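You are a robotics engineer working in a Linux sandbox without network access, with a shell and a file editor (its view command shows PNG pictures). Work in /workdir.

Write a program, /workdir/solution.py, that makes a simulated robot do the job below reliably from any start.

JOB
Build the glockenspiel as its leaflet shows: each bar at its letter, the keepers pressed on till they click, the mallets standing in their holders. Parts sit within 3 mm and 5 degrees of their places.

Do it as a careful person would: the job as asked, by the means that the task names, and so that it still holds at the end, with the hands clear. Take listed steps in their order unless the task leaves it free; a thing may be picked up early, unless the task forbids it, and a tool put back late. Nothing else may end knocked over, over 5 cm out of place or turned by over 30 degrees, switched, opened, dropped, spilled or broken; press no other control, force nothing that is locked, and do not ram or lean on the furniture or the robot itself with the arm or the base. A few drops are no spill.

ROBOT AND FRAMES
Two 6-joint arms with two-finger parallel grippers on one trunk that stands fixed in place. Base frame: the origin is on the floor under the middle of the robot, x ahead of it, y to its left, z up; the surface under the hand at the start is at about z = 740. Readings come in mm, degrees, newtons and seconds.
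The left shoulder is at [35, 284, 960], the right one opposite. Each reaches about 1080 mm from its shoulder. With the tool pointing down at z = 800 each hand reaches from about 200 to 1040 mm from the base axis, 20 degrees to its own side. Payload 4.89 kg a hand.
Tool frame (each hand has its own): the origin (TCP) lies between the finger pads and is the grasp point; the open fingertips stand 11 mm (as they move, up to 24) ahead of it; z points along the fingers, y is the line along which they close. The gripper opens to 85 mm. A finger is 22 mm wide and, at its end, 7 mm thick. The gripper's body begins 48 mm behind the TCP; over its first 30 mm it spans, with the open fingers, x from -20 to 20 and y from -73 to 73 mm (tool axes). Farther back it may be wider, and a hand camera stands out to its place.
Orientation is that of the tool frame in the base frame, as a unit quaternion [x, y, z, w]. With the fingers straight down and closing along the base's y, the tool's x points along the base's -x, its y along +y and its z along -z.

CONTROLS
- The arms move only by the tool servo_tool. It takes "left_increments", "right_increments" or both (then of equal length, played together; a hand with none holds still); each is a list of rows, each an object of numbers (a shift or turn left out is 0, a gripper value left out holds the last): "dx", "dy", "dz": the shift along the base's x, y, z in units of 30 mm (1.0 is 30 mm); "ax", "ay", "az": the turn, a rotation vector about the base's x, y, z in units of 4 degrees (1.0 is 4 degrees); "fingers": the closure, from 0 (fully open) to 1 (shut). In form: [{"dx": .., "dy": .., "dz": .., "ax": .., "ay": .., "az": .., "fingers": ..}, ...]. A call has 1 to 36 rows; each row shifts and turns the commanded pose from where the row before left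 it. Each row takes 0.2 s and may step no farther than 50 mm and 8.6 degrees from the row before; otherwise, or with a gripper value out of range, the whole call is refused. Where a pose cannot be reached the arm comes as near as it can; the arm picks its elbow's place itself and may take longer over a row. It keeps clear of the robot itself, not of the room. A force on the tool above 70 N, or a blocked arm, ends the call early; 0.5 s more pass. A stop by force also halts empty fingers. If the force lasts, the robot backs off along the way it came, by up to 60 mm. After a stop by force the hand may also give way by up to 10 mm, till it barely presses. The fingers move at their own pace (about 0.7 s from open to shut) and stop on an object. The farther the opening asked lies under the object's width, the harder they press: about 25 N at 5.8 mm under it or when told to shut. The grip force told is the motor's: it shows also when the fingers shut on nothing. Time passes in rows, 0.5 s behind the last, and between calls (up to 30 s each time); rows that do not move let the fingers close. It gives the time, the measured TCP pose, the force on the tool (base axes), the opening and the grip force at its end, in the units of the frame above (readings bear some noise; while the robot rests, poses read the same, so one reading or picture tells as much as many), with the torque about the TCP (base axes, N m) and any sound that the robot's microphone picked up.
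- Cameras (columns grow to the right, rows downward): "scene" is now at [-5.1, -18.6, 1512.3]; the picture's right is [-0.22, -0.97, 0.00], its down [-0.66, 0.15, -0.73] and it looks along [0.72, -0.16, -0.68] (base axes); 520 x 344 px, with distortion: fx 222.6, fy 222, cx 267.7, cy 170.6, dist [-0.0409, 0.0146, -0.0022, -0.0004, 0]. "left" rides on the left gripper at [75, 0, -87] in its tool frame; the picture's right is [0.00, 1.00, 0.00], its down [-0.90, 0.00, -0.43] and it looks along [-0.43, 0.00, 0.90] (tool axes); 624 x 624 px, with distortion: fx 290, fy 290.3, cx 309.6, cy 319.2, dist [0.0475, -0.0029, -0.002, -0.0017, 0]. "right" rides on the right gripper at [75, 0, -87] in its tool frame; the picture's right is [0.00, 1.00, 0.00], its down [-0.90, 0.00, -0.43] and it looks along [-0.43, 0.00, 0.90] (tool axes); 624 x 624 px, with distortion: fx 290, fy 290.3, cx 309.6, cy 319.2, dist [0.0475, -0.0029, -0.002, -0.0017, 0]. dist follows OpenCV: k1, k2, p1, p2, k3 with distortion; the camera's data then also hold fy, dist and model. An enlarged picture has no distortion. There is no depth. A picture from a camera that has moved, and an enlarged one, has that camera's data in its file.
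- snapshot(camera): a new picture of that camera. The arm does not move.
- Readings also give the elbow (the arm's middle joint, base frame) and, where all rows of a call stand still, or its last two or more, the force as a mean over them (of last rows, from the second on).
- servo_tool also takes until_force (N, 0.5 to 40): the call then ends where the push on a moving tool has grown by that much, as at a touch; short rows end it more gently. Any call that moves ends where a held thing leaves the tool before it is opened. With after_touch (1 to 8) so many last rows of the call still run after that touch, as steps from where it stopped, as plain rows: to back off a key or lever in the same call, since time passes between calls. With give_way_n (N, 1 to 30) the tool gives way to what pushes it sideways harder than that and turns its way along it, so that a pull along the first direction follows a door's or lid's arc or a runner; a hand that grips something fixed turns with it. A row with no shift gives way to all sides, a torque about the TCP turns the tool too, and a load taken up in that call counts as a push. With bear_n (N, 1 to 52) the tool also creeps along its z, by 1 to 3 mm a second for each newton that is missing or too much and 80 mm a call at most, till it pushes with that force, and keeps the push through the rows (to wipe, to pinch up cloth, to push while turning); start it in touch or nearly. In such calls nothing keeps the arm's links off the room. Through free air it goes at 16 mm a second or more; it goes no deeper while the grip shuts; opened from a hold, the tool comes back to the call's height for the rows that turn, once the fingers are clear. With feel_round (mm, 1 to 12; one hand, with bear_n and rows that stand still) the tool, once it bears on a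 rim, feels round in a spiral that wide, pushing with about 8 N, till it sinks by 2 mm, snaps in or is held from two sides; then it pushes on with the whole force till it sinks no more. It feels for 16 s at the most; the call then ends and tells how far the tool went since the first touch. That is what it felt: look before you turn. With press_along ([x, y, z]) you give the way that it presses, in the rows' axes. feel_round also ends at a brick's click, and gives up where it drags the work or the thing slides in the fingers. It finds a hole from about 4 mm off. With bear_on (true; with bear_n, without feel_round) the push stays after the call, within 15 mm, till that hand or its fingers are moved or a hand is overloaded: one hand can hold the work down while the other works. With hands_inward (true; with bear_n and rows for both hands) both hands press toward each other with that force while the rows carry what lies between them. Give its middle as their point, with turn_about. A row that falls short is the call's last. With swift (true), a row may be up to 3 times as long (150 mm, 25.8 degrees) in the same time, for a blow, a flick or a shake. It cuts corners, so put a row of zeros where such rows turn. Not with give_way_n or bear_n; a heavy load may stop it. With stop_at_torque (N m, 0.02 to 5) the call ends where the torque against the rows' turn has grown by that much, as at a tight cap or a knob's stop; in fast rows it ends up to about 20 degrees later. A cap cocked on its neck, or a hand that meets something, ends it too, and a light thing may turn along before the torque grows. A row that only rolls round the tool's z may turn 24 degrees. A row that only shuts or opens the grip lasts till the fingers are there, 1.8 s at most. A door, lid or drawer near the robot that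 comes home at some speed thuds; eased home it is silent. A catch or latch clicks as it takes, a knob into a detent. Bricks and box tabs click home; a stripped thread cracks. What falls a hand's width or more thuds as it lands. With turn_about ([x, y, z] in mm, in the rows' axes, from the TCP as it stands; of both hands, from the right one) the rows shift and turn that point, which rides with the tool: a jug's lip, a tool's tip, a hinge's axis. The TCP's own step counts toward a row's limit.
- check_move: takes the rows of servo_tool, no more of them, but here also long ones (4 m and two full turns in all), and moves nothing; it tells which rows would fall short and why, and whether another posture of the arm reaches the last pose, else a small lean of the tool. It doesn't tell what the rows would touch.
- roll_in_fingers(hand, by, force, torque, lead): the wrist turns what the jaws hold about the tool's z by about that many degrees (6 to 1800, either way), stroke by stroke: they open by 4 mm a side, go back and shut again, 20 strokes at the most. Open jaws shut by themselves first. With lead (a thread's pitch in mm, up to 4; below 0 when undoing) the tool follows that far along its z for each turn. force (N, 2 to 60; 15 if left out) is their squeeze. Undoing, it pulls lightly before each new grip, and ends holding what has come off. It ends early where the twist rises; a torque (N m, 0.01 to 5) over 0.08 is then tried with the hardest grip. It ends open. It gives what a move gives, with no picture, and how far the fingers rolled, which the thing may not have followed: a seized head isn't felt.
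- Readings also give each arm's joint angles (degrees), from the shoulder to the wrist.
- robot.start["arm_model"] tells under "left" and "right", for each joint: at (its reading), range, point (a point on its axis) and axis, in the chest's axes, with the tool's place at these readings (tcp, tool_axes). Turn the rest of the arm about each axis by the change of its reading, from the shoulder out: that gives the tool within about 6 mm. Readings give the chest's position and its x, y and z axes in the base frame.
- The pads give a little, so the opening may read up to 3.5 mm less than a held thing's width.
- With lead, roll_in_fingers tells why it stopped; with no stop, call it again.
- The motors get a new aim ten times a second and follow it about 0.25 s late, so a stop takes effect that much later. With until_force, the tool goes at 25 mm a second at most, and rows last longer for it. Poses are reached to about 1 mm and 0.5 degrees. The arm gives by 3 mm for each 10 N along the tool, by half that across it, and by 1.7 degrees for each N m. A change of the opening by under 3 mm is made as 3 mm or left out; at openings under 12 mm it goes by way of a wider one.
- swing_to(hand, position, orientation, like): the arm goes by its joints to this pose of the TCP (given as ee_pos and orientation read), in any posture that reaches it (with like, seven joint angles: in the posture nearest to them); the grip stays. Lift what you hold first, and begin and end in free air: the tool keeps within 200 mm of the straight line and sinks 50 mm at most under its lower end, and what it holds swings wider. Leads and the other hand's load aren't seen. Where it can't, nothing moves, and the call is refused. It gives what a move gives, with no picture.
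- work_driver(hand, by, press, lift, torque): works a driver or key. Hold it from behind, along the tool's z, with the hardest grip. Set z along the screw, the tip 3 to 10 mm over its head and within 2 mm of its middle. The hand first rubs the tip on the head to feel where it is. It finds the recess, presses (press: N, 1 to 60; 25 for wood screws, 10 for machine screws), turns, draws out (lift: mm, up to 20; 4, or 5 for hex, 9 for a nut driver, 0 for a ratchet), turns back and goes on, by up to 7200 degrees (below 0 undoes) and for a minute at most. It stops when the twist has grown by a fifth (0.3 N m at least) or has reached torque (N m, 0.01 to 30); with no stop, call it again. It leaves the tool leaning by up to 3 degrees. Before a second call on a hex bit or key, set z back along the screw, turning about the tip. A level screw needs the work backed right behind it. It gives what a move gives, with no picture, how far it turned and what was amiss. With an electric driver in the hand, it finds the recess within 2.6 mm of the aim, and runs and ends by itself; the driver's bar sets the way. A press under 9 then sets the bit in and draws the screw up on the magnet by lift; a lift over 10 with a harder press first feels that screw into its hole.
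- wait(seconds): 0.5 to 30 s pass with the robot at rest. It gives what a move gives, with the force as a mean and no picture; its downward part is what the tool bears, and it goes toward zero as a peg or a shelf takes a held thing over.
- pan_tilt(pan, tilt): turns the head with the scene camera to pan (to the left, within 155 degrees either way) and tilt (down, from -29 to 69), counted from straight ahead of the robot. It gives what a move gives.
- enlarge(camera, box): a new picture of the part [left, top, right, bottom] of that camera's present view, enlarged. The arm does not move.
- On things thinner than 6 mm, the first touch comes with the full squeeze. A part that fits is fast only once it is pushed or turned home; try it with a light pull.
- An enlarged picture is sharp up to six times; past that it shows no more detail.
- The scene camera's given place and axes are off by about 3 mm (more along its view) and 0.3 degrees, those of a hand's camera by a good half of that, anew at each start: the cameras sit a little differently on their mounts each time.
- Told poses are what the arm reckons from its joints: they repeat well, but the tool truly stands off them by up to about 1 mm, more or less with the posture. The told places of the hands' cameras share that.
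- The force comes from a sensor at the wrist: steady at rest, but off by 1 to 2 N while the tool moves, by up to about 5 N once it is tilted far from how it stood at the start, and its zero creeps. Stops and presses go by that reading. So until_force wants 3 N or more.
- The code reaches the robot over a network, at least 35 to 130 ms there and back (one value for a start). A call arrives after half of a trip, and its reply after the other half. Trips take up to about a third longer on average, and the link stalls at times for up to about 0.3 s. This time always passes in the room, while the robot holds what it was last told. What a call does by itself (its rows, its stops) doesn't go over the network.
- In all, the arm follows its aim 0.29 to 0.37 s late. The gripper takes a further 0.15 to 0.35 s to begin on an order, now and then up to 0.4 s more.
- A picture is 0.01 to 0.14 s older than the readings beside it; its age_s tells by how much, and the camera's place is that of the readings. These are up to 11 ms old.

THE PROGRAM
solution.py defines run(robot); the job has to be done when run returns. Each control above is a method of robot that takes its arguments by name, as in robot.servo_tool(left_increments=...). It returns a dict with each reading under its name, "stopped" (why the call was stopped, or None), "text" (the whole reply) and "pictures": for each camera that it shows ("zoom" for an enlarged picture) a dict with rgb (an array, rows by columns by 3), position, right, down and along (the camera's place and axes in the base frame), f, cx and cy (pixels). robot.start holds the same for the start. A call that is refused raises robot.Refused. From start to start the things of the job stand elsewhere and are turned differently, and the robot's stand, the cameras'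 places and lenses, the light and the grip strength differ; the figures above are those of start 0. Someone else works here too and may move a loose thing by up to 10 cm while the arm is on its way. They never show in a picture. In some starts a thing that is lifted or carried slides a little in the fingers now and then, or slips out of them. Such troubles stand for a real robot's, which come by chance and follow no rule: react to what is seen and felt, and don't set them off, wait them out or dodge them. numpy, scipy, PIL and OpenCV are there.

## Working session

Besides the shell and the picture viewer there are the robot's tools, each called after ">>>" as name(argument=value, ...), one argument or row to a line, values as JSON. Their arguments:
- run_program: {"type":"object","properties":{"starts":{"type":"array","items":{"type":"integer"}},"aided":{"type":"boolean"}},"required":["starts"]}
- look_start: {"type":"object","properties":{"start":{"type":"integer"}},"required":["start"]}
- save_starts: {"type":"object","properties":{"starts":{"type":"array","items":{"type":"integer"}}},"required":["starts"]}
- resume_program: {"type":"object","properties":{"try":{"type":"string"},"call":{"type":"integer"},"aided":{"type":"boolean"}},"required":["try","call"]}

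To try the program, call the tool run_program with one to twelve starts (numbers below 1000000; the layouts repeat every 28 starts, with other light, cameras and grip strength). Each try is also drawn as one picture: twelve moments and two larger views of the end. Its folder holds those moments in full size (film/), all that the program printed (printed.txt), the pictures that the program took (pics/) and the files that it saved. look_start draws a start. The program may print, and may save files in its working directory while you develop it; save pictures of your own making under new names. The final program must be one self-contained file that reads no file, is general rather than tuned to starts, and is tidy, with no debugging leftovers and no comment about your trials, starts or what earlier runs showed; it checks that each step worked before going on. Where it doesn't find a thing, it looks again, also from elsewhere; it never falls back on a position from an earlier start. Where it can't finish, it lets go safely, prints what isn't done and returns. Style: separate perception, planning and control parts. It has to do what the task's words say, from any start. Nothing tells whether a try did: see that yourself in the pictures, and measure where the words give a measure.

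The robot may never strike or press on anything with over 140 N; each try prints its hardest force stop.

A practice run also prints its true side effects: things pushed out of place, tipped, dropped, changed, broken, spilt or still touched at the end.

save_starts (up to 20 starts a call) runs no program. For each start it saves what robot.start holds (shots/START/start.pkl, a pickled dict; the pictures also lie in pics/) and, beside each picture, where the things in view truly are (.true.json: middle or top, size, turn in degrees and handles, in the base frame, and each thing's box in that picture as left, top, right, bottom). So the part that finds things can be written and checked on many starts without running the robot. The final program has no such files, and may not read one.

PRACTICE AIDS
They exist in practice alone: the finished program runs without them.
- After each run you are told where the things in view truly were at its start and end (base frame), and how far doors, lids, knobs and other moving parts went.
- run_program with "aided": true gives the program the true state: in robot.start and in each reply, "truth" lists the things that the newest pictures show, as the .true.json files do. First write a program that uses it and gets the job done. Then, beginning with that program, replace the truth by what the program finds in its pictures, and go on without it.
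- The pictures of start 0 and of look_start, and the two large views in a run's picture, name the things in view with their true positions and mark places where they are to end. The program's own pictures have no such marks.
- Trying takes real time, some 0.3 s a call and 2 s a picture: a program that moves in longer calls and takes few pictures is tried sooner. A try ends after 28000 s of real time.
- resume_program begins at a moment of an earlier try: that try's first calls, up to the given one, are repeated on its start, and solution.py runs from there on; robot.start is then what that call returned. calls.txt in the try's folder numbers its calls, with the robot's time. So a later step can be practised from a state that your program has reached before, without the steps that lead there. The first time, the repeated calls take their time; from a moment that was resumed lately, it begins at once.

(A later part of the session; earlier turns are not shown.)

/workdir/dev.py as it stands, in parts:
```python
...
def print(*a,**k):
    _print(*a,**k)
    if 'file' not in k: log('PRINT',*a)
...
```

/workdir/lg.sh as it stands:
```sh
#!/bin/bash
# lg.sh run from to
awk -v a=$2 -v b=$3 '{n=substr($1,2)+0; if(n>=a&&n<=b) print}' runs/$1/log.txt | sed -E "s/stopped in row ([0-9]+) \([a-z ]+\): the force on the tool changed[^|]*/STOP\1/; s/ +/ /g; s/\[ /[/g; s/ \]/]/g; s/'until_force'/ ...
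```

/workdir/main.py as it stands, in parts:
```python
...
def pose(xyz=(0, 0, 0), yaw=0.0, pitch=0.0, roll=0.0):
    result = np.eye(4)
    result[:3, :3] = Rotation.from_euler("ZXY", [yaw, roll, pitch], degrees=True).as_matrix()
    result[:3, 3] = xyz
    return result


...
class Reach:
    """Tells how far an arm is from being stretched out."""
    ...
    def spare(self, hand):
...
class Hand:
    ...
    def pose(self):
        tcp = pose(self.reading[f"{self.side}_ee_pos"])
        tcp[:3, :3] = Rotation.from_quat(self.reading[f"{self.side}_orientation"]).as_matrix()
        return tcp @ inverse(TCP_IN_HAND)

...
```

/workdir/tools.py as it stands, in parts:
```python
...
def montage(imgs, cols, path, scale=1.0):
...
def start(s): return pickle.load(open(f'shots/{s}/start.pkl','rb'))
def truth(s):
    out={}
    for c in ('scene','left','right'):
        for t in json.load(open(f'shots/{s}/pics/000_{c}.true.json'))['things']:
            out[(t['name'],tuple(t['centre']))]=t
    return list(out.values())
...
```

```bash
cd /workdir; ./lg.sh 020_start8 0 75 260; echo; ./lg.sh 020_start5 0 62 260; echo;  ./lg.sh 020_start2 0 45 260
```

```text
[2] r 1 {} [541.2 -146. 227.1 -0.1 0. 0.] F [-0.7 -0.3 -0.4] T [0.4 -1.1 0.] gap 0.0 19.1 
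[15] cal left [1.6 0.1 0.1 0. -0.0 -0.0] [1.8 1.8 2.3] [941.5 -44.8 760.3 -0.0 0. 0.]
[26] cal right [3.1 1.0 0.5 -0.0 0.0 -0.0] [1.5 1.4 1.7] [942.1 -47.0 760.8 -0.1 0. 0.]
[26] SEAT far felt strip t 60.0
[30] fit grounded felt strip s0.7 [-164.6 -18.7 -8.0 90. -0. -0.] d [0.4 -0.0 -0.0 -0. -0. -0.0] off 0.4
[30] examine felt strip [-164.2 -20.4 -9.4] s0.8 -> [-164.6 -18.7 -8.0 90. -0. -0.]
[30] take right cost 34 [-164.6 -18.7 -5.6 90. -10. -0.] -> [48.1 0.0 27.6 87.2 -10. -20.]
[32] fit take felt strip s0.6 [-164.5 -18.7 -7.7 90.0 -0.0 -0.] d [0. -0.1 0.3 -0. -0.0 0.0] off 0.4
[34] r 16 {uf: 5} [-164.7 -18.4 -5.6 90.1 -10.1 -0.0] F [-0.4 -0.5 0.3] T [0.2 -0.4 -0.1] gap 16.7 0.0 
[35] r 1 {} [-164.9 -18.3 -5.6 90.6 -10.3 -0.1] F [0. -0.3 0.5] T [0.1 0.2 0.1] gap 8.4 24.7 
[36] r 4 {uf: 12} [-164.6 -18.2 10.1 90.6 -10.1 -0.1] F [-0.4 0.1 0.2] T [-0.6 -0.5 -0.2] gap 8.4 24.8 
[38] fit fit_held felt strip s0.4 [-74.4 -0.2 69.2 87.7 0.3 -19.8] d [-0. -1.7 0.1 -0.0 0.1 0.5] off 3.2
[39] track True [942.4 -46.7 761.0 -0.0]
[41] r 10 {uf: 7} [46.5 0.0 27.2 87.2 -10.3 -20.4] F [-2.8 0.8 5.1] T [-2.4 -0.9 -0.9] gap 8.4 25.4 
[42] r 1 {} [46.3 0.0 27.2 87.2 -10.3 -20.2] F [-0.9 0.6 -0.1] T [-1.1 -1.3 -0.5] gap 17.2 0.1 
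[45] track True [942.1 -47. 760.8 -0.1]
[46] fit sits felt strip s0.4 [50.6 -0.5 22.6 87.4 -0.2 -0.8] d [-0.5 -1.6 -1.3 -0.8 -0.2 0.2] off 1.1
[48] track True [942.0 -46.6 760.7 -0.1]
[49] fit sits felt strip s0.4 [50.4 -0.6 22.9 87.1 0.1 -0.2] d [-0.5 -1.4 -1.0 -0.2 0.1 -0.0] off 1.4
[49] PRINT far felt strip: it does not sit right
[51] track True [941.7 -47.3 760.7 -0.1]
[53] examine felt strip [49.3 0.6 23.9] s1.0 -> [50.7 1.0 23.8 87.1 0.1 -1.6]
[53] PRINT far felt strip: it is out of reach
[55] track True [942.1 -46.9 761.1 -0.1]
[57] fit grounded felt strip s0.7 [-127.3 -19.1 -8.0 90.0 -0. -0.] d [0.8 -0.0 -0.0 -0. -0. -0.1] off 0.8
[57] examine felt strip [-127. -21.5 -9.8] s0.8 -> [-127.3 -19.1 -8.0 90.0 -0. -0.]
[57] take right cost 34 [-127.3 -19.1 -5.6 90.0 -10. -0.] -> [48.1 0.0 27.6 87.2 -10. -20.]
[59] fit take felt strip s0.6 [-128. -19.1 -8.1 90.0 0.0 0.] d [-0. 0.6 -0.1 0. 0.0 0.0] off 0.8
[61] r 15 {uf: 5} [-128.2 -19.5 -5.4 89.8 -9.6 -0.0] F [-0.9 0.2 0.4] T [-0.7 -1.2 -0.1] gap 17.2 0.1 
[62] r 1 {} [-128.2 -19.5 -5.5 89.8 -9.6 -0.0] F [-0.9 0.2 0.6] T [-0.8 -1.2 -0.1] gap 8.4 24.7 
[63] r 4 {uf: 12} [-128.5 -19.5 10.7 89.8 -9.6 -0.0] F [-0.5 0.2 -0.6] T [-0.6 -0.5 -0.2] gap 8.4 24.6 
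[65] fit fit_held felt strip s0.3 [-72.2 0.1 68.6 86.7 -1.0 -19.9] d [0. -1.5 0.0 -0.0 -0.8 -0.2] off 2.9
[66] track True [942.4 -47.2 760.9 -0.0]
[72] r 10 {uf: 7} [46.9 0.1 36.6 87.0 -9.1 -20.0] F [0.5 1. 4.5] T [-1.9 -1.4 -0.6] gap 8.4 24.3 STOP7

[2] r 1 {} [583.5 -280.0 228.1 -0. 0.2 0.2] F [-0.1 -0.1 -0.3] T [0.2 -0.1 0.1] gap 0.0 23.1 
[15] cal left [-0.2 0.4 -1.3 0.0 0.0 0.0] [1.2 1.2 1.4] [940.4 -144.9 761.2 -0.1 0. 0.]
[26] cal right [0.9 -3.3 0.3 0.1 -0.1 -0.0] [1.1 1.1 1.3] [941.1 -144.8 760.3 -0.2 0. 0.]
[26] SEAT far felt strip t 62.6
[30] fit grounded felt strip s0.6 [-165.1 -18.9 -8.0 90.0 -0. -0.] d [1.3 0.0 -0.0 -0. -0. -0.1] off 1.3
[30] examine felt strip [-165.1 -17.9 -9.5] s0.7 -> [-165.1 -18.9 -8.0 90.0 -0. -0.]
[30] take right cost 22 [-165.1 -18.9 -7.5 90.0 -0. -0.] -> [48.8 0.0 25.6 87.2 0. -15.]
[32] fit take felt strip s0.5 [-165.1 -18.9 -7.6 90.0 -0.0 0.] d [0. 0.0 0.4 0. -0.0 0.0] off 0.5
[33] r 15 {uf: 5} [-164.9 -19. -7.2 90.1 0.0 0.2] F [-0.1 -0.5 -0.3] T [0.7 0. 0.1] gap 16.8 0.0 
[34] r 1 {} [-164.9 -19. -7.2 90.1 0.0 0.2] F [0. -0.4 -0.3] T [0.5 0.1 0.1] gap 8.6 28.0 
[35] r 4 {uf: 12} [-165.4 -19. 8.4 90.1 0.0 0.2] F [0. 0.2 -0.4] T [-0.4 0.1 0.] gap 8.6 27.8 
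[37] fit fit_held felt strip s0.2 [-78.7 -0.5 68.1 87. -0.3 -14.9] d [-0. -1.0 -0.0 0.0 -0.2 -0.1] off 1.5
[38] track True [941.0 -144.6 760.0 -0.1]
[40] r 10 {uf: 7} [48.7 0.2 27.3 87.3 0.2 -15.0] F [-1.1 -0.3 0.6] T [-0.4 -1. 0.] gap 8.6 27.7 STOP10
[43] r 10 {uf: 7} [48.3 1.2 25.8 87.3 0.2 -15.0] F [0.2 0. 0.2] T [0.2 -0.5 0.3] gap 8.6 27.8 STOP10
[44] r 1 {} [48.4 1.3 25.2 87.3 0.2 -15.0] F [0. -0.1 -0.8] T [0.1 -0.3 0.] gap 17.2 0.1 
[47] track True [940.9 -144.6 760.4 -0.2]
[48] fit sits felt strip s0.4 [49.9 -0.5 24.1 87.2 -0.2 -1.8] d [-0.5 -1.0 0.1 -1.8 -0.2 0.0] off 1.4
[50] track True [940.7 -144.5 760.4 -0.2]
[51] fit sits felt strip s0.3 [50.7 0.3 23.3 87.3 -0.6 -1.3] d [0.4 -1.7 -0.6 -1.3 -0.6 0.1] off 2.0
[51] PRINT far felt strip: it does not sit right
[53] track True [940.9 -144.7 760.4 -0.2]
[55] examine felt strip [48.7 0.1 23.9] s1.0 -> [51.1 -1.4 21.3 87.0 0.2 4.6]
[55] PRINT far felt strip: it is out of reach
[57] track True [940.7 -144.5 760.3 -0.2]
[59] fit grounded felt strip s0.7 [-127.6 -19.1 -8.0 90. 0. 0.] d [0.0 0.0 -0.0 0. 0. -0.0] off 0.1
[59] examine felt strip [-127.4 -20.6 -8.8] s0.6 -> [-127.6 -19.1 -8.0 90. 0. 0.]
[59] take right cost 22 [-127.6 -19.1 -7.5 90. 0. 0.] -> [48.8 0.0 25.6 87.2 -0. -15.]
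[61] fit take felt strip s0.4 [-127.5 -19.1 -7.5 90.0 -0.0 0.] d [0. -0.0 0.5 -0. -0.0 0.0] off 0.7

[2] r 1 {} [634.9 -263.2 292.5 -0. 0. 0.] F [0. 0. -0.1] T [0. -0.1 -0.1] gap 0.0 28.8 
[15] cal left [-0.4 1.4 1.0 -0.0 0.0 0.0] [1.5 1.5 1.9] [890.3 -96.8 760.3 0.0 0. 0.]
[26] cal right [-0.3 1.7 0.1 -0.0 -0.0 0.0] [1.1 1.1 1.3] [889.4 -95.3 761.1 -0.1 0. 0.]
[26] SEAT far felt strip t 60.1
[30] fit grounded felt strip s0.7 [-164.7 -18.4 -8.0 89.9 0. -0.] d [-1.3 -0.0 -0.0 -0. 0. 0.1] off 1.3
[30] examine felt strip [-164.5 -20.5 -8.4] s0.7 -> [-164.7 -18.4 -8.0 89.9 0. -0.]
[30] take right cost 14 [-164.7 -18.4 -7.5 89.9 0. -0.] -> [48.9 0. 25.2 87.2 -0. -10.]
[32] fit take felt strip s0.5 [-164.7 -18.4 -7.8 90.0 0.0 -0.] d [-0. -0. 0.1 -0. 0.0 0.0] off 0.2
[34] r 15 {uf: 5} [-164.4 -18.2 -6.8 90.0 -0.1 -0.1] F [-0.2 0. -0.1] T [-0.3 -0.5 0.2] gap 16.9 0.1 
[35] r 1 {} [-164.4 -18.2 -6.6 90.5 -0.2 -0.0] F [-0.2 -0.4 0.1] T [0.2 -0.8 -0.1] gap 7.9 39.3 
[36] r 4 {uf: 12} [-164.9 -18.4 8.1 90.5 -0.2 -0.0] F [-0.2 -0.3 -0.8] T [0.4 -0.6 -0.1] gap 7.9 40.1 
[38] fit fit_held felt strip s0.3 [-90.0 -0.2 67.8 87.5 0.4 -9.9] d [-0. 1.0 0.0 -0.0 0.2 0.4] off 2.3
[39] track False [889.4 -95.3 761.1 -0.1]
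[39] PRINT far felt strip: the frame's letters do not show
[41] fit fit_held felt strip s0.4 [-164.6 -18.4 66.8 89.9 -0.1 -0.3] d [0. 0.1 0.0 -0.0 0.0 -0.] off 0.2
[43] r 12 {uf: 3} [-163.6 -18.0 -6.5 90.1 -0.3 0.1] F [0.4 -0.6 1.2] T [-1.2 -0.3 0.6] gap 7.9 39.9 STOP11
[44] r 1 {} [-163.7 -18.1 -6.6 90.1 -0.3 0.1] F [-0.1 -0.3 -0.4] T [0.4 -0.4 0.] gap 16.9 0.2 
```

```bash
cd /workdir && cat > mo.py <<'EOF'
from tools import *
import sys
ims=[]
for a in sys.argv[1:]:
    if '_start' in a: run=a; continue
    if a.startswith('p'): f=f'runs/{run}/p{int(a[1:]):04d}.jpg'
    elif a.startswith('f'): f=sorted(glob.glob(f'runs/{run}/film/*'))[int(a[1:])]
    else: f=sorted(glob.glob(f'runs/{run}/o{int(a):04d}_*.jpg'))[0]
    im=np.array(Image.open(f))[:,:,:3]
    ims.append(cv2.resize(im,(624,int(624*im.shape[0]/im.shape[1]))))
montage(ims,3 if len(ims) in (3,5,6) else min(4,len(ims)),'v/a.png',0.7 if len(ims) in (4,7,8) else 0.9)
EOF
python3 mo.py 020_start8 38 46 020_start5 37 48 020_start2 38 p39
```

```text
(no output)
```

View /workdir/v/a.png

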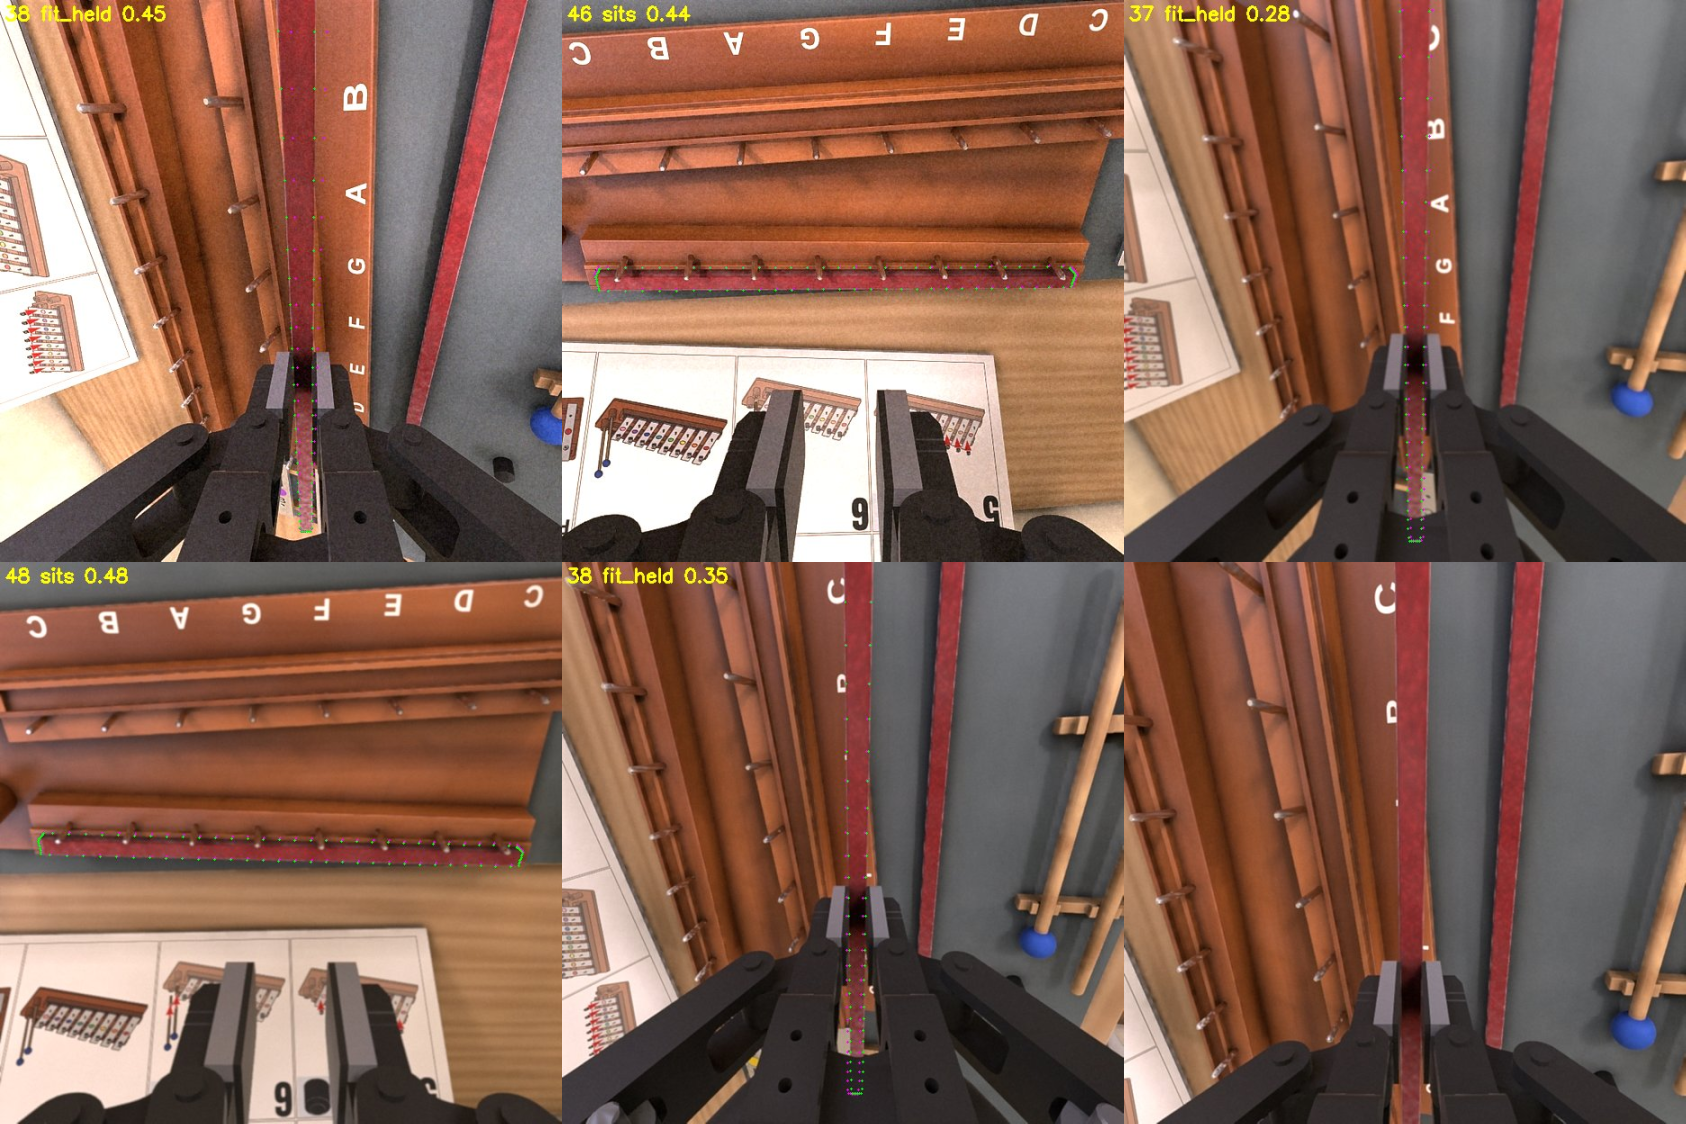

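```bash
cd /workdir && ./lg.sh 020_start18 26 135 330 | grep -v "r 1 {}\|uf: 12" ; grep -n "stopped\|lag" runs/020_start{8,5,26,11}/log.txt | grep -v "force on the tool changed" | cut -c1-420 | head -20
```

```text
[26] cal right [-0.3 0.0 1.5 0.0 -0.0 0.0] [1. 0.9 1.0] [941.6 -194.6 760.4 0.0 0. 0.]
[26] SEAT far felt strip t 62.6
[30] fit grounded felt strip s0.7 [-164.6 -18.4 -8.0 89.9 0. 0.] d [-0.5 -0.0 -0.0 0. 0. 0.0] off 0.6
[30] examine felt strip [-164.2 -16.9 -8.7] s0.8 -> [-164.6 -18.4 -8.0 89.9 0. 0.]
[30] take right cost 19 [-164.6 -18.4 -7.5 89.9 0. 0.] -> [48.8 0.0 25.6 87.2 0. -15.]
[32] fit take felt strip s0.6 [-164.6 -18.4 -8.2 89.9 0.1 -0.] d [-0. 0.0 -0.2 -0. 0.1 -0.0] off 0.4
[35] r 16 {uf: 5} [-164.8 -17.5 -7.6 90.1 0.0 -0.0] F [-0.4 0. 1.2] T [0.1 -0.6 0.1] gap 16.6 0.0 
[41] fit fit_held felt strip s0.2 [-77.4 0.2 68.8 87.3 -0.1 -14.7] d [-0. -1.1 0.1 0.0 -0.2 0.1] off 1.5
[42] track True [942.2 -194.3 760.5 0.0]
[44] r 10 {uf: 7} [47.7 -0.3 25.3 87.2 0.0 -15.3] F [-1.9 0.3 4.4] T [-0.2 -1.1 -0.3] gap 8.3 22.7 
[48] track True [941.5 -194.6 760.5 -0.0]
[49] fit sits felt strip s0.6 [50.5 -0.2 23.3 87.3 -0.3 -2.0] d [-0.1 -1.5 -0.6 -2.0 -0.3 0.1] off 1.4
[49] SEAT near felt strip t 100.0
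[51] fit grounded felt strip s0.7 [-130.7 -41.4 -8.0 92.2 -0. 0.] d [0.7 -0.0 -0.0 0. -0. -0.0] off 0.7
[51] examine felt strip [-130.0 -38.7 -10.1] s0.8 -> [-130.7 -41.4 -8.0 92.2 -0. 0.]
[51] take right cost 4 [-130.7 -41.4 -7.5 -87.8 0. -0.] -> [-49. -0. 24.5 -87.2 0. 0.]
[53] fit take felt strip s0.6 [-130.6 -41.4 -7.7 -87.8 -0.0 -0.] d [0. 0.1 0.3 -0. -0.0 0.] off 0.4
[55] r 15 {uf: 5} [-131.3 -41.6 -7.3 -88.0 -0.1 -0.] F [-1.3 0.9 0.5] T [-1.2 -1.9 0.1] gap 17.6 0.1 
[60] fit fit_held felt strip s0.4 [-109.5 -0.1 67.2 -87.6 0.0 0.2] d [0. 0.5 0.1 -0.0 0.0 -0.3] off 1.5
[61] track True [941.4 -194.3 760.7 -0.]
[67] r 10 {uf: 7} [-48.7 -0.0 24.4 -87.0 -0.0 0.2] F [-0.3 0.4 0.6] T [-1.2 -0.6 -0.1] gap 8.3 23.0 STOP10
[71] track True [941.4 -194.7 760.5 0.0]
[72] fit sits felt strip s0.9 [-48.0 1.0 23.4 92.7 0.3 -1.1] d [0.9 -1. -0.5 -1.1 0.3 -0.0] off 1.4
[72] SEAT low C bar t 133.3
[76] fit grounded low C bar s0.8 [-61.6 268.4 -2.8 90. 0.0 0.] d [0.0 -0.1 -0.3 0. 0.0 0.0] off 0.2
[76] examine low C bar [-61.6 268.4 -2.3] s0.7 -> [-61.6 268.4 -2.8 90. 0.0 0.]
[76] take right cost 15 [-61.6 268.4 -6.8 90. -24.9 0.] -> [0. 133. 27.5 -0. -25. 0.]
[78] fit take low C bar s0.7 [-61.6 268.9 -2.9 90.0 0.1 0.0] d [0.4 0.0 -0.1 0.0 0.0 0.0] off 0.4
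[82] r 15 {uf: 5} [-61.0 267.9 -7.4 89.9 -24.7 -0.0] F [-0.1 -0.3 0.1] T [0.6 -0.3 0.2] gap 31.7 0.1 
[86] r 21 {} [-60.2 267.2 60.0 88.5 -24.6 -0.3] F [-0.9 0. -0.5] T [0.7 -1.4 -0.5] gap 0.0 18.6 stopped in row 4 (right hand): the held thing left the tool; the commanded pose is now the measured one
[86] PRINT low C bar: the right hand was stopped on its way
[90] track True [941.5 -194.7 760.3 -0.0]
[94] fit grounded low C bar s0.8 [-55.4 268.7 -2.4 -90.5 -0. 0.] d [0.0 -0.0 0.0 0. -0. 0.0] off 0.1
[94] examine low C bar [-55.5 269.1 -1.6] s0.7 -> [-55.4 268.7 -2.4 -90.5 -0. 0.]
[94] take right cost 17 [-55.4 268.7 -6.4 89.4 -25. -0.] -> [0. 133. 27.5 -0. -25. 0.]
[96] fit take low C bar s0.7 [-55.4 269.1 -2.6 89.4 0.1 0.0] d [0.4 -0.0 -0.2 0.0 0.1 0.] off 0.3
[98] r 16 {uf: 5} [-55.8 269.7 -6.9 89.1 -24.7 0.2] F [-0.3 -0.4 -1.1] T [1.5 -0.7 0.1] gap 32.0 0.1 
[103] fit fit_held low C bar s0.6 [-30.3 133.4 65.4 -0.5 -0.1 -0.3] d [0.3 0.2 0.6 -0.1 -0.2 -0.6] off 1.3
[104] track True [941.6 -194.7 760.3 -0.0]
[110] r 20 {uf: 7} [-0.9 132.0 26.3 0.2 -24.9 0.4] F [-2.8 -0.7 3.6] T [0.7 -3. 0.4] gap 25.0 22.8 
[114] track True [941.2 -194.5 760.4 0.0]
[115] fit sits low C bar s0.8 [-0.5 132.5 31.8 -0.0 0.2 0.3] d [-0.5 -0.5 0.3 0.3 0.2 -0.0] off 0.8
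[115] SEAT D bar t 204.5
[127] fit grounded D bar s0.7 [-4.2 -305.9 -2.8 90. -0. -0.] d [-0.0 -0.0 -0.3 -0. -0. 0.0] off 0.1
[127] examine D bar [-4.2 -305.8 -1.9] s0.5 -> [-4.2 -305.9 -2.8 90. -0. -0.]
[127] take right cost 8 [-4.2 -305.9 -6.8 -90. -10. 0.] -> [0. 95. 27.5 -0. -10. 0.]
[129] fit take D bar s0.7 [-4.7 -305.6 -2.4 -89.9 0.0 -0.] d [-0.3 -0.5 0.3 -0. 0.0 0.0] off 0.6
[132] r 15 {uf: 5} [-5.1 -304.2 -6.3 -90.1 -10.0 0.0] F [-0.3 0.1 -0.5] T [-0.3 -0.5 0.1] gap 32.0 0.1 
runs/020_start8/log.txt:45:[123]      lag [-2.42 -0.93 -1.63] spare 126 125 [15.3, 52.5, 0.0, 64.3, 137.7, 87.5, -72.8]
runs/020_start8/log.txt:59:[182]      lag [-1.87 -1.09 -2.58] spare 126 125 [15.3, 52.6, 0.0, 64.3, 137.8, 87.4, -72.9]
runs/020_start8/log.txt:62:[185]      lag [-0.18  0.3   2.62] spare 16 17 [13.4, 75.5, 0.0, 23.4, 120.8, 87.0, -74.3]
runs/020_start8/log.txt:70:[216]      lag [-1.04  0.97 -2.41] spare 100 99 [13.2, 52.5, 0.0, 57.0, 111.0, 81.4, -76.7]
runs/020_start8/log.txt:84:[235]      lag [ 0.58 -0.34  2.82] spare 16 16 [13.3, 75.8, 0.0, 22.7, 120.5, 86.9, -75.0]
runs/020_start8/log.txt:96:[291]      lag [-2.1  -1.06 -2.05] spare 126 125 [15.4, 52.7, 0.0, 64.3, 137.8, 87.5, -73.2]
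runs/020_start8/log.txt:99:[294]      lag [0.43 0.69 2.43] spare 16 16 [13.4, 76.0, 0.0, 22.4, 120.2, 86.9, -74.6]
runs/020_start8/log.txt:111:[350]      lag [-2.11 -0.98 -2.46] spare 125 124 [15.6, 52.8, 0.0, 63.9, 137.4, 88.1, -73.0]
runs/020_start8/log.txt:126:[409]      lag [-1.  -0.7 -2.4] spare 101 100 [13.1, 52.4, 0.0, 57.3, 111.2, 81.2, -76.6]
runs/020_start8/log.txt:151:[483]      lag [-1.96 -0.8  -2.48] spare 125 124 [15.5, 52.7, 0.0, 64.0, 137.4, 87.8, -72.8]
runs/020_start8/log.txt:154:[486]      lag [0.51 0.5  3.26] spare 14 15 [13.3, 76.0, 0.0, 22.2, 120.1, 86.7, -75.2]
runs/020_start8/log.txt:166:[542]      lag [-2.01  0.13 -2.43] spare 125 123 [15.5, 52.8, 0.0, 64.0, 137.5, 87.7, -72.8]
runs/020_start8/log.txt:181:[601]      lag [-1.31 -0.67 -2.16] spare 100 97 [13.2, 52.7, 0.0, 56.5, 110.1, 81.5, -76.0]
runs/020_start8/log.txt:193:[618]      r 8 {} [-130.86  -17.7    13.73   89.52   -9.9    -0.11] F [-0.3 -0.1  0.7] T [-0.3 -0.4 -0.3] gap 0.0 20.3 stopped in row 1 (right hand): the held thing left the tool; the commanded pose is now the measured one
runs/020_start8/log.txt:194:[618] PRINT far felt strip: the right hand was stopped on its way
runs/020_start8/log.txt:217:[694]      lag [-2.17  0.25 -1.94] spare 127 126 [15.1, 52.4, 0.0, 64.7, 138.3, 86.6, -73.1]
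runs/020_start8/log.txt:220:[697]      lag [0.91 0.45 2.61] spare 15 16 [13.2, 76.0, 0.0, 22.4, 120.3, 86.4, -74.7]
runs/020_start8/log.txt:232:[753]      lag [-1.88 -0.09 -1.95] spare 125 124 [15.4, 52.7, 0.0, 64.2, 138.0, 87.5, -72.4]
runs/020_start8/log.txt:235:[756]      lag [ 0.67 -0.44  2.39] spare 14 15 [13.3, 76.2, 0.0, 21.9, 119.8, 86.9, -74.9]
runs/020_start8/log.txt:243:[787]      lag [-2.49  1.1  -2.62] spare 101 100 [13.3, 52.3, 0.0, 57.4, 110.9, 81.2, -76.2]
```

```bash
cd /workdir && grep "SEAT\|PRINT\|examine\|take \(left\|right\)\|fit_held\|sits\|bear_n\|end s" runs/020_start26/log.txt | sed -E "s/ +/ /g; s/\[ /[/g; s/ \]/]/g; s/\.([0-9])[0-9]/.\1/g" | cut -c1-200
```

```text
[26] SEAT far felt strip t 62.8
[30] examine felt strip [-164.2 -19.3 -9.3] s0.8 -> [-164.6 -18.3 -8.0 89.9 0. 0.]
[30] take right cost 22 [-164.6 -18.3 -7.5 -90.0 -0. -0.] -> [48.8 0.0 25.6 -92.7 0. 15.]
[37] fit fit_held felt strip s0.3 [-87.0 -0.1 68.5 -92.5 0.0 15.0] d [0. -0.4 0.1 0.0 0.2 -0.0] off 0.8
[46] fit sits felt strip s0.6 [50.3 -0.0 23.9 87.3 -0.4 -1.7] d [0.0 -1.3 -0.0 -1.7 -0.4 0.1] off 1.7
[46] SEAT near felt strip t 96.9
[48] examine felt strip [-127.6 -18.3 -8.4] s0.8 -> [-128.2 -18.6 -8.0 90.0 -0. 0.]
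[48] take right cost 4 [-128.2 -18.6 -7.5 -89.9 0. -0.] -> [-49. -0. 24.5 -87.2 0. 0.]
[60] fit fit_held felt strip s0.4 [-108.7 -0.6 66.2 -87.0 0.2 0.2] d [0. -0.8 0.1 0.0 0.2 0.0] off 1.0
[69] fit sits felt strip s0.8 [-48.6 1.4 23.8 92.9 0.1 -1.7] d [1.4 -0.4 -0.1 -1.7 0.1 0.1] off 1.6
[69] SEAT low C bar t 130.8
[74] examine low C bar [-61.8 268.8 -1.3] s0.6 -> [-60.0 268.1 -2.3 89.8 0. -0.]
[74] take left cost 14 [-60.0 268.1 -6.3 -90.1 -20. 0.] -> [0. 133. 27.5 -0. -20. 0.]
[86] fit fit_held low C bar s0.7 [-19.2 132.7 65.5 0.1 -0.1 0.2] d [-0.6 -0.6 0.3 0.2 0. 0.1] off 1.0
[94] fit sits low C bar s0.6 [0.9 132.2 30.6 0.2 -0.3 -0.9] d [0.9 -0.7 -0.8 -0.9 -0.3 0.2] off 1.3
[94] SEAT D bar t 180.1
[109] examine D bar [-5.4 -305.3 -2.9] s0.7 -> [-5.9 -305.6 -2.6 90.1 0. -0.]
[109] take right cost 10 [-5.9 -305.6 -6.6 -89.8 -15. 0.] -> [0. 95. 27.5 -0. -15. 0.]
[117] fit fit_held D bar s0.7 [-10.7 94.8 65.9 -0.0 -0.2 0.3] d [-0.7 -0.2 0.6 -0. -0.0 -0.2] off 0.7
[125] fit sits D bar s0.7 [0.0 95.2 32.0 0.3 0.1 0.3] d [0.0 0.2 0.5 0.3 0.1 0.3] off 0.8
[125] SEAT E bar t 237.2
[128] examine E bar [54.7 267.5 -1.3] s0.6 -> [54.5 268.1 -2.3 89.8 0. -0.]
[128] take left cost 63 [54.5 268.1 -3.2 -90.1 -25. 10.] -> [-160. -20. -11.4 -90. -25. 10.]
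[136] fit fit_held E bar s0.6 [-159.5 -20.8 65.6 -90.4 0.0 2.9] d [0.6 0.3 0.3 2.9 -0.0 -0.4] off 1.5
[143] examine E bar [-160. -20. -10.5] s1.0 -> [-160.0 -18.9 -10.5 90.5 0. -0.]
[143] take right cost 22 [-160.0 -18.9 -9.8 -89.4 -10. 0.] -> [0. 57. 32.1 -0. -10. 0.]
[153] fit fit_held E bar s0.7 [-18.7 57.6 65. 0.1 -0.1 -0.2] d [-0.9 -0.4 0.1 -0.3 -0.0 0.0] off 1.0
[162] fit sits E bar s0.7 [-0.0 56.8 32.0 0.1 0.1 0.3] d [-0.0 -0.1 0.5 0.3 0.1 0.1] off 0.4
[162] SEAT F bar t 312.7
[164] examine F bar [-119.3 -305.6 -3.0] s0.8 -> [-119.5 -305.6 -2.7 90.0 0. -0.]
[164] take right cost 8 [-119.5 -305.6 -6.7 -89.9 -10. 0.] -> [0. 19. 27.5 -0. -10. 0.]
[173] fit fit_held F bar s0.7 [-19.6 18.1 64.5 0.0 0.0 -0.1] d [-1.1 -0.1 0.5 -0.2 -0.1 0.2] off 1.1
[181] fit sits F bar s0.8 [0.7 19.5 32.0 0.0 0.1 0.3] d [0.7 0.5 0.5 0.3 0.1 0.0] off 1.1
[181] SEAT G bar t 346.1
[184] examine G bar [-116.4 268.0 -1.9] s0.8 -> [-116.9 267.9 -2.4 89.8 0. -0.]
[184] take right cost 10 [-116.9 267.9 -6.4 89.8 -15. -0.] -> [0. -19. 27.5 -0. -15. 0.]
[194] fit fit_held G bar s0.5 [-10.1 -19.5 62.3 0.1 -0.1 -0.7] d [-0.2 -0.2 -2.5 -0.7 -0.2 0.1] off 2.3
[206] fit sits G bar s0.8 [0.2 -18.5 32.1 0.0 0.1 0.1] d [0.2 0.4 0.6 0.1 0.1 0.0] off 0.7
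[206] SEAT A bar t 395.8
[208] examine A bar [51.5 -305.8 -1.6] s0.7 -> [51.5 -306.1 -2.7 89.9 -0. -0.]
[208] take right cost 14 [51.5 -306.1 -6.7 -90.0 0. 10.] -> [-0. -57. 27.5 0. 0. 10.]
[217] fit fit_held A bar s0.7 [-37.0 -58.4 64.5 0.2 -0.3 0.3] d [-0.2 -1.0 0.1 0.2 -0.2 0.1] off 1.3
[226] fit sits A bar s0.8 [0.3 -57.0 31.9 -0.1 0.1 0.2] d [0.3 -0.0 0.4 0.2 0.1 -0.1] off 0.5
[226] SEAT B bar t 431.4
[229] examine B bar [-1.7 267.6 -1.6] s0.7 -> [-2.1 267.6 -2.4 89.8 0. -0.]
[229] take left cost 26 [-2.1 267.6 -6.4 -90.1 -10. 0.] -> [-160. -20. -14.5 -90. -10. 0.]
[239] fit fit_held B bar s0.7 [-159.2 -19.7 64.5 -90.1 -0.0 0.1] d [-0.2 0.5 0.2 0.0 -0.0 0.0] off 0.6
[246] examine B bar [-160. -20. -10.5] s1.0 -> [-162.0 -19.6 -10.7 89.9 0. -0.]
[246] take right cost 14 [-162.0 -19.6 -11.8 -90.0 -0. 0.] -> [0. -95. 30.4 -0. -0. 0.]
[255] fit fit_held B bar s0.7 [-37.0 -94.8 65.5 -0.5 -0.0 -0.1] d [-0.7 -0.1 0.7 -0.2 0.0 -0.6] off 0.9
[263] fit sits B bar s0.8 [-0.6 -95. 31.6 0.0 0.1 0.2] d [-0.6 -0. 0.1 0.2 0.1 0.0] off 0.6
[263] SEAT high C bar t 506.4
[265] examine high C bar [-61.9 -305.9 -2.5] s0.8 -> [-62.6 -306.1 -2.7 90.0 0. -0.]
[265] take right cost 4 [-62.6 -306.1 -6.7 -89.9 -0. 0.] -> [0. -133. 27.5 -0. 0. 0.]
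[272] fit fit_held high C bar s0.7 [-37.5 -133.1 64.8 0.1 0.2 0.1] d [-1.1 -0.3 0.4 0.1 0.0 -0.0] off 1.1
[280] fit sits high C bar s0.7 [0.7 -132.8 31.8 0.1 0.0 -0.0] d [0.7 0.1 0.3 -0.0 0.0 0.1] off 0.9
[280] SEAT keeper of low C t 536.3
[282] examine keeper [-202.9 289.7 -5.3] s0.9 -> [-202.8 289.6 -5.9 0.2 0. -0.]
[282] take right cost 12 [-198.0 289.6 -4.9 0.2 -30. -0.] -> [48.8 134.2 42.2 15. -30. 0.]
[290] fit fit_held keeper s0.7 [-44.2 132.8 69.3 14.9 -0. 0.1] d [-0.5 -0.0 0.5 0.1 0.0 -0.] off 0.3
[296] r 5 {'bear_n': 22} [48.6 133.9 42.1 15.3 -30.9 -0.4] F [-3.6 -1.8 20.6] T [-0.8 0.4 0.7] gap 13.0 36.5 heard: snap
[301] fit sits keeper s0.9 [44.5 133.0 42.3 0.0 0.1 0.0] d [0.3 0.0 1.1 0.0 0.1 0.0] off 1.1
[301] SEAT keeper of D t 569.6
[303] examine keeper [-204.0 138.8 -11.7] s0.9 -> [-204.1 135.4 -5.9 -0.4 0. 0.]
[303] take right cost 10 [-200.1 135.3 -5.8 -0.4 -25. 0.] -> [45.6 95. 41.3 -0. -25. 0.]
[310] fit fit_held keeper s0.7 [-0.3 95.1 69.5 -0.1 0.0 0.1] d [0.0 -0.1 0.5 -0.0 0.0 0.] off 0.5
[314] r 5 {'bear_n': 22} [45.8 95.4 41.7 -0.1 -25.6 -0.0] F [-4.9 -2.1 21.1] T [0.3 0.1 0.9] gap 13.0 36.7 heard: snap
[319] fit sits keeper s1.0 [42.1 94.9 41.8 0.0 0.0 0.0] d [0.4 -0.0 0.6 0.0 0.0 0.0] off 0.8
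[319] SEAT keeper of E t 596.3
[321] examine keeper [-220.4 239.5 -5.2] s0.9 -> [-222.3 239.1 -5.9 -0.3 0. 0.]
[321] take right cost 8 [-219.1 239.1 -6.7 -0.3 -20. 0.] -> [42.4 57.8 40.4 15. -20. 0.]
[329] fit fit_held keeper s0.6 [-9.6 56.1 68.8 15.3 -0.0 -0.2] d [0.3 -0.4 0.4 0.0 0.0 -0.] off 0.7
[333] r 5 {'bear_n': 22} [42.7 57.7 41.5 14.7 -20.7 0.2] F [-0.2 -2.3 19.8] T [0. 0.7 0.6] gap 13.0 37.1 heard: snap
[338] fit sits keeper s0.9 [39.7 56.9 41.9 0.0 0.1 0.0] d [0.3 -0.0 0.7 0.0 0.1 0.0] off 0.8
[338] SEAT keeper of F t 625.4
[340] examine keeper [-183.5 -233.2 -7.2] s0.8 -> [-183.5 -233.9 -5.9 0.2 0. 0.]
[340] take right cost 7 [-181.1 -233.9 -7.6 0.2 -15. 0.] -> [40.5 19.6 39.5 15. -15. 0.]
[349] fit fit_held keeper s0.6 [-16.0 18.9 68.6 15.0 -0.1 -0.3] d [-0. 0.1 0.0 -0.0 0.0 -0.] off 0.2
[353] r 5 {'bear_n': 22} [40.9 19.5 40.2 15.1 -15.7 0.1] F [-4.5 -1.7 20.8] T [0.7 0.9 0.7] gap 13.0 36.6 heard: snap
[358] fit sits keeper s0.9 [38.5 19.0 41.7 0.0 0.1 0.0] d [0.3 0.0 0.5 0.0 0.1 0.0] off 0.7
[358] SEAT keeper of G t 655.5
[360] examine keeper [-237.1 -296.4 -6.4] s0.9 -> [-236.9 -296.4 -5.9 -0.6 0. 0.]
[360] take right cost 6 [-234.5 -296.4 -7.6 -0.6 -15. 0.] -> [38.4 -19. 39.5 -0. -15. 0.]
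[367] fit fit_held keeper s0.6 [-12.8 -19.6 68.3 0.3 0.0 -0.2] d [0.1 -0.5 0.0 -0.0 0.0 -0.] off 0.6
[371] r 5 {'bear_n': 22} [38.1 -18.6 40.1 -0.3 -15.5 0.2] F [-6.9 -1.6 22.1] T [0.2 0.4 0.2] gap 13.0 36.7 heard: snap
[376] fit sits keeper s0.9 [36.4 -19.0 41.6 -0.0 0.1 0.0] d [0.3 -0.0 0.4 0.0 0.1 -0.0] off 0.6
[376] SEAT keeper of A t 683.9
[378] examine keeper [-208.7 -364.5 -5.4] s0.9 -> [-208.7 -364.6 -5.9 -0.3 0. 0.]
[378] take right cost 4 [-207.1 -364.6 -8.5 -0.3 -10. 0.] -> [35.6 -56.5 38.6 15. -10. 0.]
[389] fit fit_held keeper s0.7 [-23.8 -57.0 68.3 14.9 0.3 -0.0] d [-0.1 0.0 0.0 0.0 0.0 -0.] off 0.1
[393] r 5 {'bear_n': 22} [36.0 -56.8 39.5 14.9 -10.9 0.1] F [-4.5 -0.3 21.1] T [-0.9 2.8 0.4] gap 13.0 36.9 heard: snap
[398] fit sits keeper s1.0 [34.1 -57.1 41.5 0.0 0.0 0.0] d [0.0 -0.1 0.3 0.0 0.0 0.0] off 0.3
[398] SEAT keeper of B t 717.2
[401] examine keeper [-20.9 215.8 -2.8] s0.6 -> None
[403] examine keeper [-95.4 239.6 -5.7] s0.6 -> None
[405] examine keeper [-96.5 318.8 -1.3] s0.6 -> None
[416] examine keeper [-9.6 -38.2 -8.3] s0.7 -> None
[418] examine keeper [75.6 -38.3 -8.9] s0.7 -> None
[422] examine keeper [-221.9 325.4 -5.6] s0.9 -> [-221.6 324.9 -5.9 0.1 0. -0.]
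[422] take right cost 4 [-220.0 324.9 -8.5 0.1 -10. -0.] -> [33.7 -95. 38.6 -0. -10. 0.]
[434] fit fit_held keeper s0.7 [-18.9 -95.5 69.6 -0.4 -0.3 0.0] d [0.2 -0.3 0.2 -0.0 0.0 -0.] off 0.5
[438] r 5 {'bear_n': 22} [33.2 -94.8 39.5 0.3 -10.3 0.0] F [-5.8 -0.8 20.] T [-0.3 1.1 0.3] gap 13.0 37.3 heard: snap
[443] fit sits keeper s1.0 [32.2 -95.0 41.3 0.0 0.1 0.0] d [0.1 -0.0 0.1 0.0 0.1 0.0] off 0.2
[443] SEAT keeper of high C t 790.9
[453] examine keeper [74.9 -37.6 -7.6] s0.7 -> None
[455] examine keeper [-9.7 -37.6 2.1] s0.6 -> None
[473] examine keeper [74.1 -57.4 -7.7] s0.6 -> None
[488] PRINT keeper of high C: no keeper is to be seen
[503] examine keeper [79.0 -37.7 -3.1] s0.7 -> None
[505] examine keeper [-8.8 -37.8 -8.1] s0.6 -> None
[513] examine keeper [-234.6 -396.4 -5.5] s0.6 -> [-235.4 -399.9 -14.4 -92.2 90. 0.]
[513] take right cost 120 [-235.4 -397.9 -13.4 -92.2 35. 0.] -> [-131.4 -99.1 -5.7 -30.1 -35. 0.]
[522] fit fit_held keeper s0.4 [-130.7 -100.5 70.2 -30.0 19.7 -0.0] d [0.3 -0.2 -1.3 0.0 -0.1 -0.] off 1.4
[528] examine keeper [-130. -100. -4.2] s1.0 -> [-133.3 -99.5 -5.9 -0.4 0. 0.]
[528] take right cost 4 [-131.7 -99.5 -8.5 -0.4 -10. 0.] -> [32.8 -133. 38.6 -0. -10. 0.]
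[537] fit fit_held keeper s0.7 [-19.5 -133.7 69.1 -0.3 0.1 0.0] d [-0.2 -0.2 0.5 -0.0 0.0 0.] off 0.4
[542] r 5 {'bear_n': 22} [32.2 -132.7 38.4 0.3 -10.4 -0.2] F [-6. 0.1 19.9] T [-1.3 0.7 0.3] gap 13.0 36.4 heard: snap
[547] fit sits keeper s0.9 [31.3 -133.0 41.5 0.0 0.0 0.0] d [0.1 -0.0 0.3 0.0 0.0 0.0] off 0.3
[547] SEAT far mallet t 990.7
[549] examine mallet [-238.8 -21.8 -1.0] s0.7 -> [-238.4 -20.6 0.3 -90.0 90.3 0.]
[549] take right cost 23 [-238.4 -18.1 -2.7 -90.0 40.3 0.] -> [25.0 -180.7 129.4 -0. -50. 0.]
[561] fit end s0.7 [-60.5 -181.2 132.0 -0.4 0.0 -0.0] d [0.0 -0.0 0. 0.1 -0.0 0.] tip [-60.6 -181.3 0.0]
[570] SEAT near mallet t 1041.4
[572] examine mallet [-203.8 -6.6 -0.5] s0.7 -> [-203.9 -6.7 0.2 90.0 89.9 -0.]
[572] take right cost 23 [-203.9 -9.3 -2.8 90.0 39.9 -0.] -> [-26.9 -180.7 129.4 -0. -50. 0.]
[587] fit end s0.7 [-59.7 -180.8 132. 0.3 0.4 0.1] d [0.0 0.0 -0. 0.1 0.5 -0.] tip [-60.8 -180.4 0.0]
[596] PRINT The glockenspiel is built.
```

```bash
cd /workdir && python3 mk.py && cat > t8.py <<'EOF'
from tools import *
import main as m
st=pickle.load(open('runs/020_start11/start.pkl','rb'))
R={s:m.Reach(st['arm_model'][s],np.array(st['chest position'])) for s in ('left','right')}
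for y in (23,73,123):
  for side,yaws in (('left',(-90,)),('right',(90,))):
    print('y',y,side)
    for roll in (0,10,15,20):
        print('  roll',roll,[ (p,round(max(R[side].spare(m.pose((993,y,754),yaws[0],p,r)) for r in (roll,-roll)))) for p in (0,-15,-25,-35,-45,-55)])
import glob,json
for s in range(28):
    try: t=truth(s)
    except: continue
    e=[q for q in t if q['name'].startswith('e note')]
    print(s,e[0]['centre'] if e else None,end='; ')
EOF
python3 t8.py; python3 mo.py 020_start26 128 131 136 2>&1 | tail -1; ls runs/020_start26/o01[23]*
```

```text
y 23 left
  roll 0 [(0, -90), (-15, -64), (-25, -50), (-35, -39), (-45, -30), (-55, -26)]
  roll 10 [(0, -48), (-15, -24), (-25, -12), (-35, -5), (-45, -2), (-55, -4)]
  roll 15 [(0, -28), (-15, -5), (-25, 5), (-35, 10), (-45, 10), (-55, 5)]
  roll 20 [(0, -10), (-15, 12), (-25, 21), (-35, 24), (-45, 21), (-55, 13)]
y 23 right
  roll 0 [(0, -109), (-15, -81), (-25, -65), (-35, -52), (-45, -42), (-55, -37)]
  roll 10 [(0, -67), (-15, -41), (-25, -28), (-35, -19), (-45, -15), (-55, -17)]
  roll 15 [(0, -48), (-15, -23), (-25, -11), (-35, -4), (-45, -3), (-55, -8)]
  roll 20 [(0, -31), (-15, -6), (-25, 5), (-35, 9), (-45, 7), (-55, -1)]
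y 73 left
  roll 0 [(0, -71), (-15, -49), (-25, -36), (-35, -27), (-45, -20), (-55, -17)]
  roll 10 [(0, -28), (-15, -7), (-25, 3), (-35, 8), (-45, 9), (-55, 6)]
  roll 15 [(0, -8), (-15, 12), (-25, 20), (-35, 24), (-45, 23), (-55, 16)]
  roll 20 [(0, 10), (-15, 30), (-25, 37), (-35, 38), (-45, 34), (-55, 25)]
y 73 right
  roll 0 [(0, -132), (-15, -100), (-25, -83), (-35, -68), (-45, -58), (-55, -52)]
  roll 10 [(0, -91), (-15, -62), (-25, -47), (-35, -37), (-45, -32), (-55, -33)]
  roll 15 [(0, -72), (-15, -44), (-25, -31), (-35, -23), (-45, -21), (-55, -25)]
  roll 20 [(0, -55), (-15, -28), (-25, -16), (-35, -10), (-45, -10), (-55, -18)]
y 123 left
  roll 0 [(0, -55), (-15, -36), (-25, -25), (-35, -18), (-45, -13), (-55, -11)]
  roll 10 [(0, -11), (-15, 7), (-25, 15), (-35, 18), (-45, 18), (-55, 14)]
  roll 15 [(0, 9), (-15, 27), (-25, 33), (-35, 35), (-45, 32), (-55, 25)]
  roll 20 [(0, 28), (-15, 45), (-25, 50), (-35, 50), (-45, 44), (-55, 34)]
y 123 right
  roll 0 [(0, -156), (-15, -122), (-25, -103), (-35, -87), (-45, -76), (-55, -69)]
  roll 10 [(0, -116), (-15, -85), (-25, -68), (-35, -57), (-45, -51), (-55, -52)]
  roll 15 [(0, -98), (-15, -67), (-25, -53), (-35, -43), (-45, -40), (-55, -44)]
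  roll 20 [(0, -81), (-15, -51), (-25, -38), (-35, -31), (-45, -31), (-55, -38)]
0 [943.0, 23.0, 758.0]; 1 [943.0, 73.0, 758.0]; 2 [943.0, 173.0, 758.0]; 3 [943.0, 73.0, 758.0]; 4 [943.0, 23.0, 758.0]; 5 [993.0, 123.0, 758.0]; 6 [943.0, 123.0, 758.0]; 7 [943.0, 73.0, 758.0]; 8 [993.0, 223.0, 758.0]; 9 [943.0, 23.0, 758.0]; 10 [943.0, 173.0, 758.0]; 11 [993.0, 73.0, 758.0]; 12 [993.0, 23.0, 758.0]; 13 [993.0, 223.0, 758.0]; 14 [993.0, 173.0, 758.0]; 15 [993.0, 73.0, 758.0]; 16 [993.0, 173.0, 758.0]; 17 [993.0, 173.0, 758.0]; 18 [993.0, 73.0, 758.0]; 19 [943.0, 173.0, 758.0]; 20 [943.0, 173.0, 758.0]; 21 [993.0, 23.0, 758.0]; 22 [943.0, 73.0, 758.0]; 23 [993.0, 73.0, 758.0]; 24 [993.0, 173.0, 758.0]; 25 [943.0, 73.0, 758.0]; 26 [993.0, 123.0, 758.0]; 27 [943.0, 23.0, 758.0]; IndexError: list index out of range
runs/020_start26/o0125_sits.jpg
runs/020_start26/o0128_grounded.jpg
runs/020_start26/o0130_take.jpg
runs/020_start26/o0136_fit_held.jpg
```

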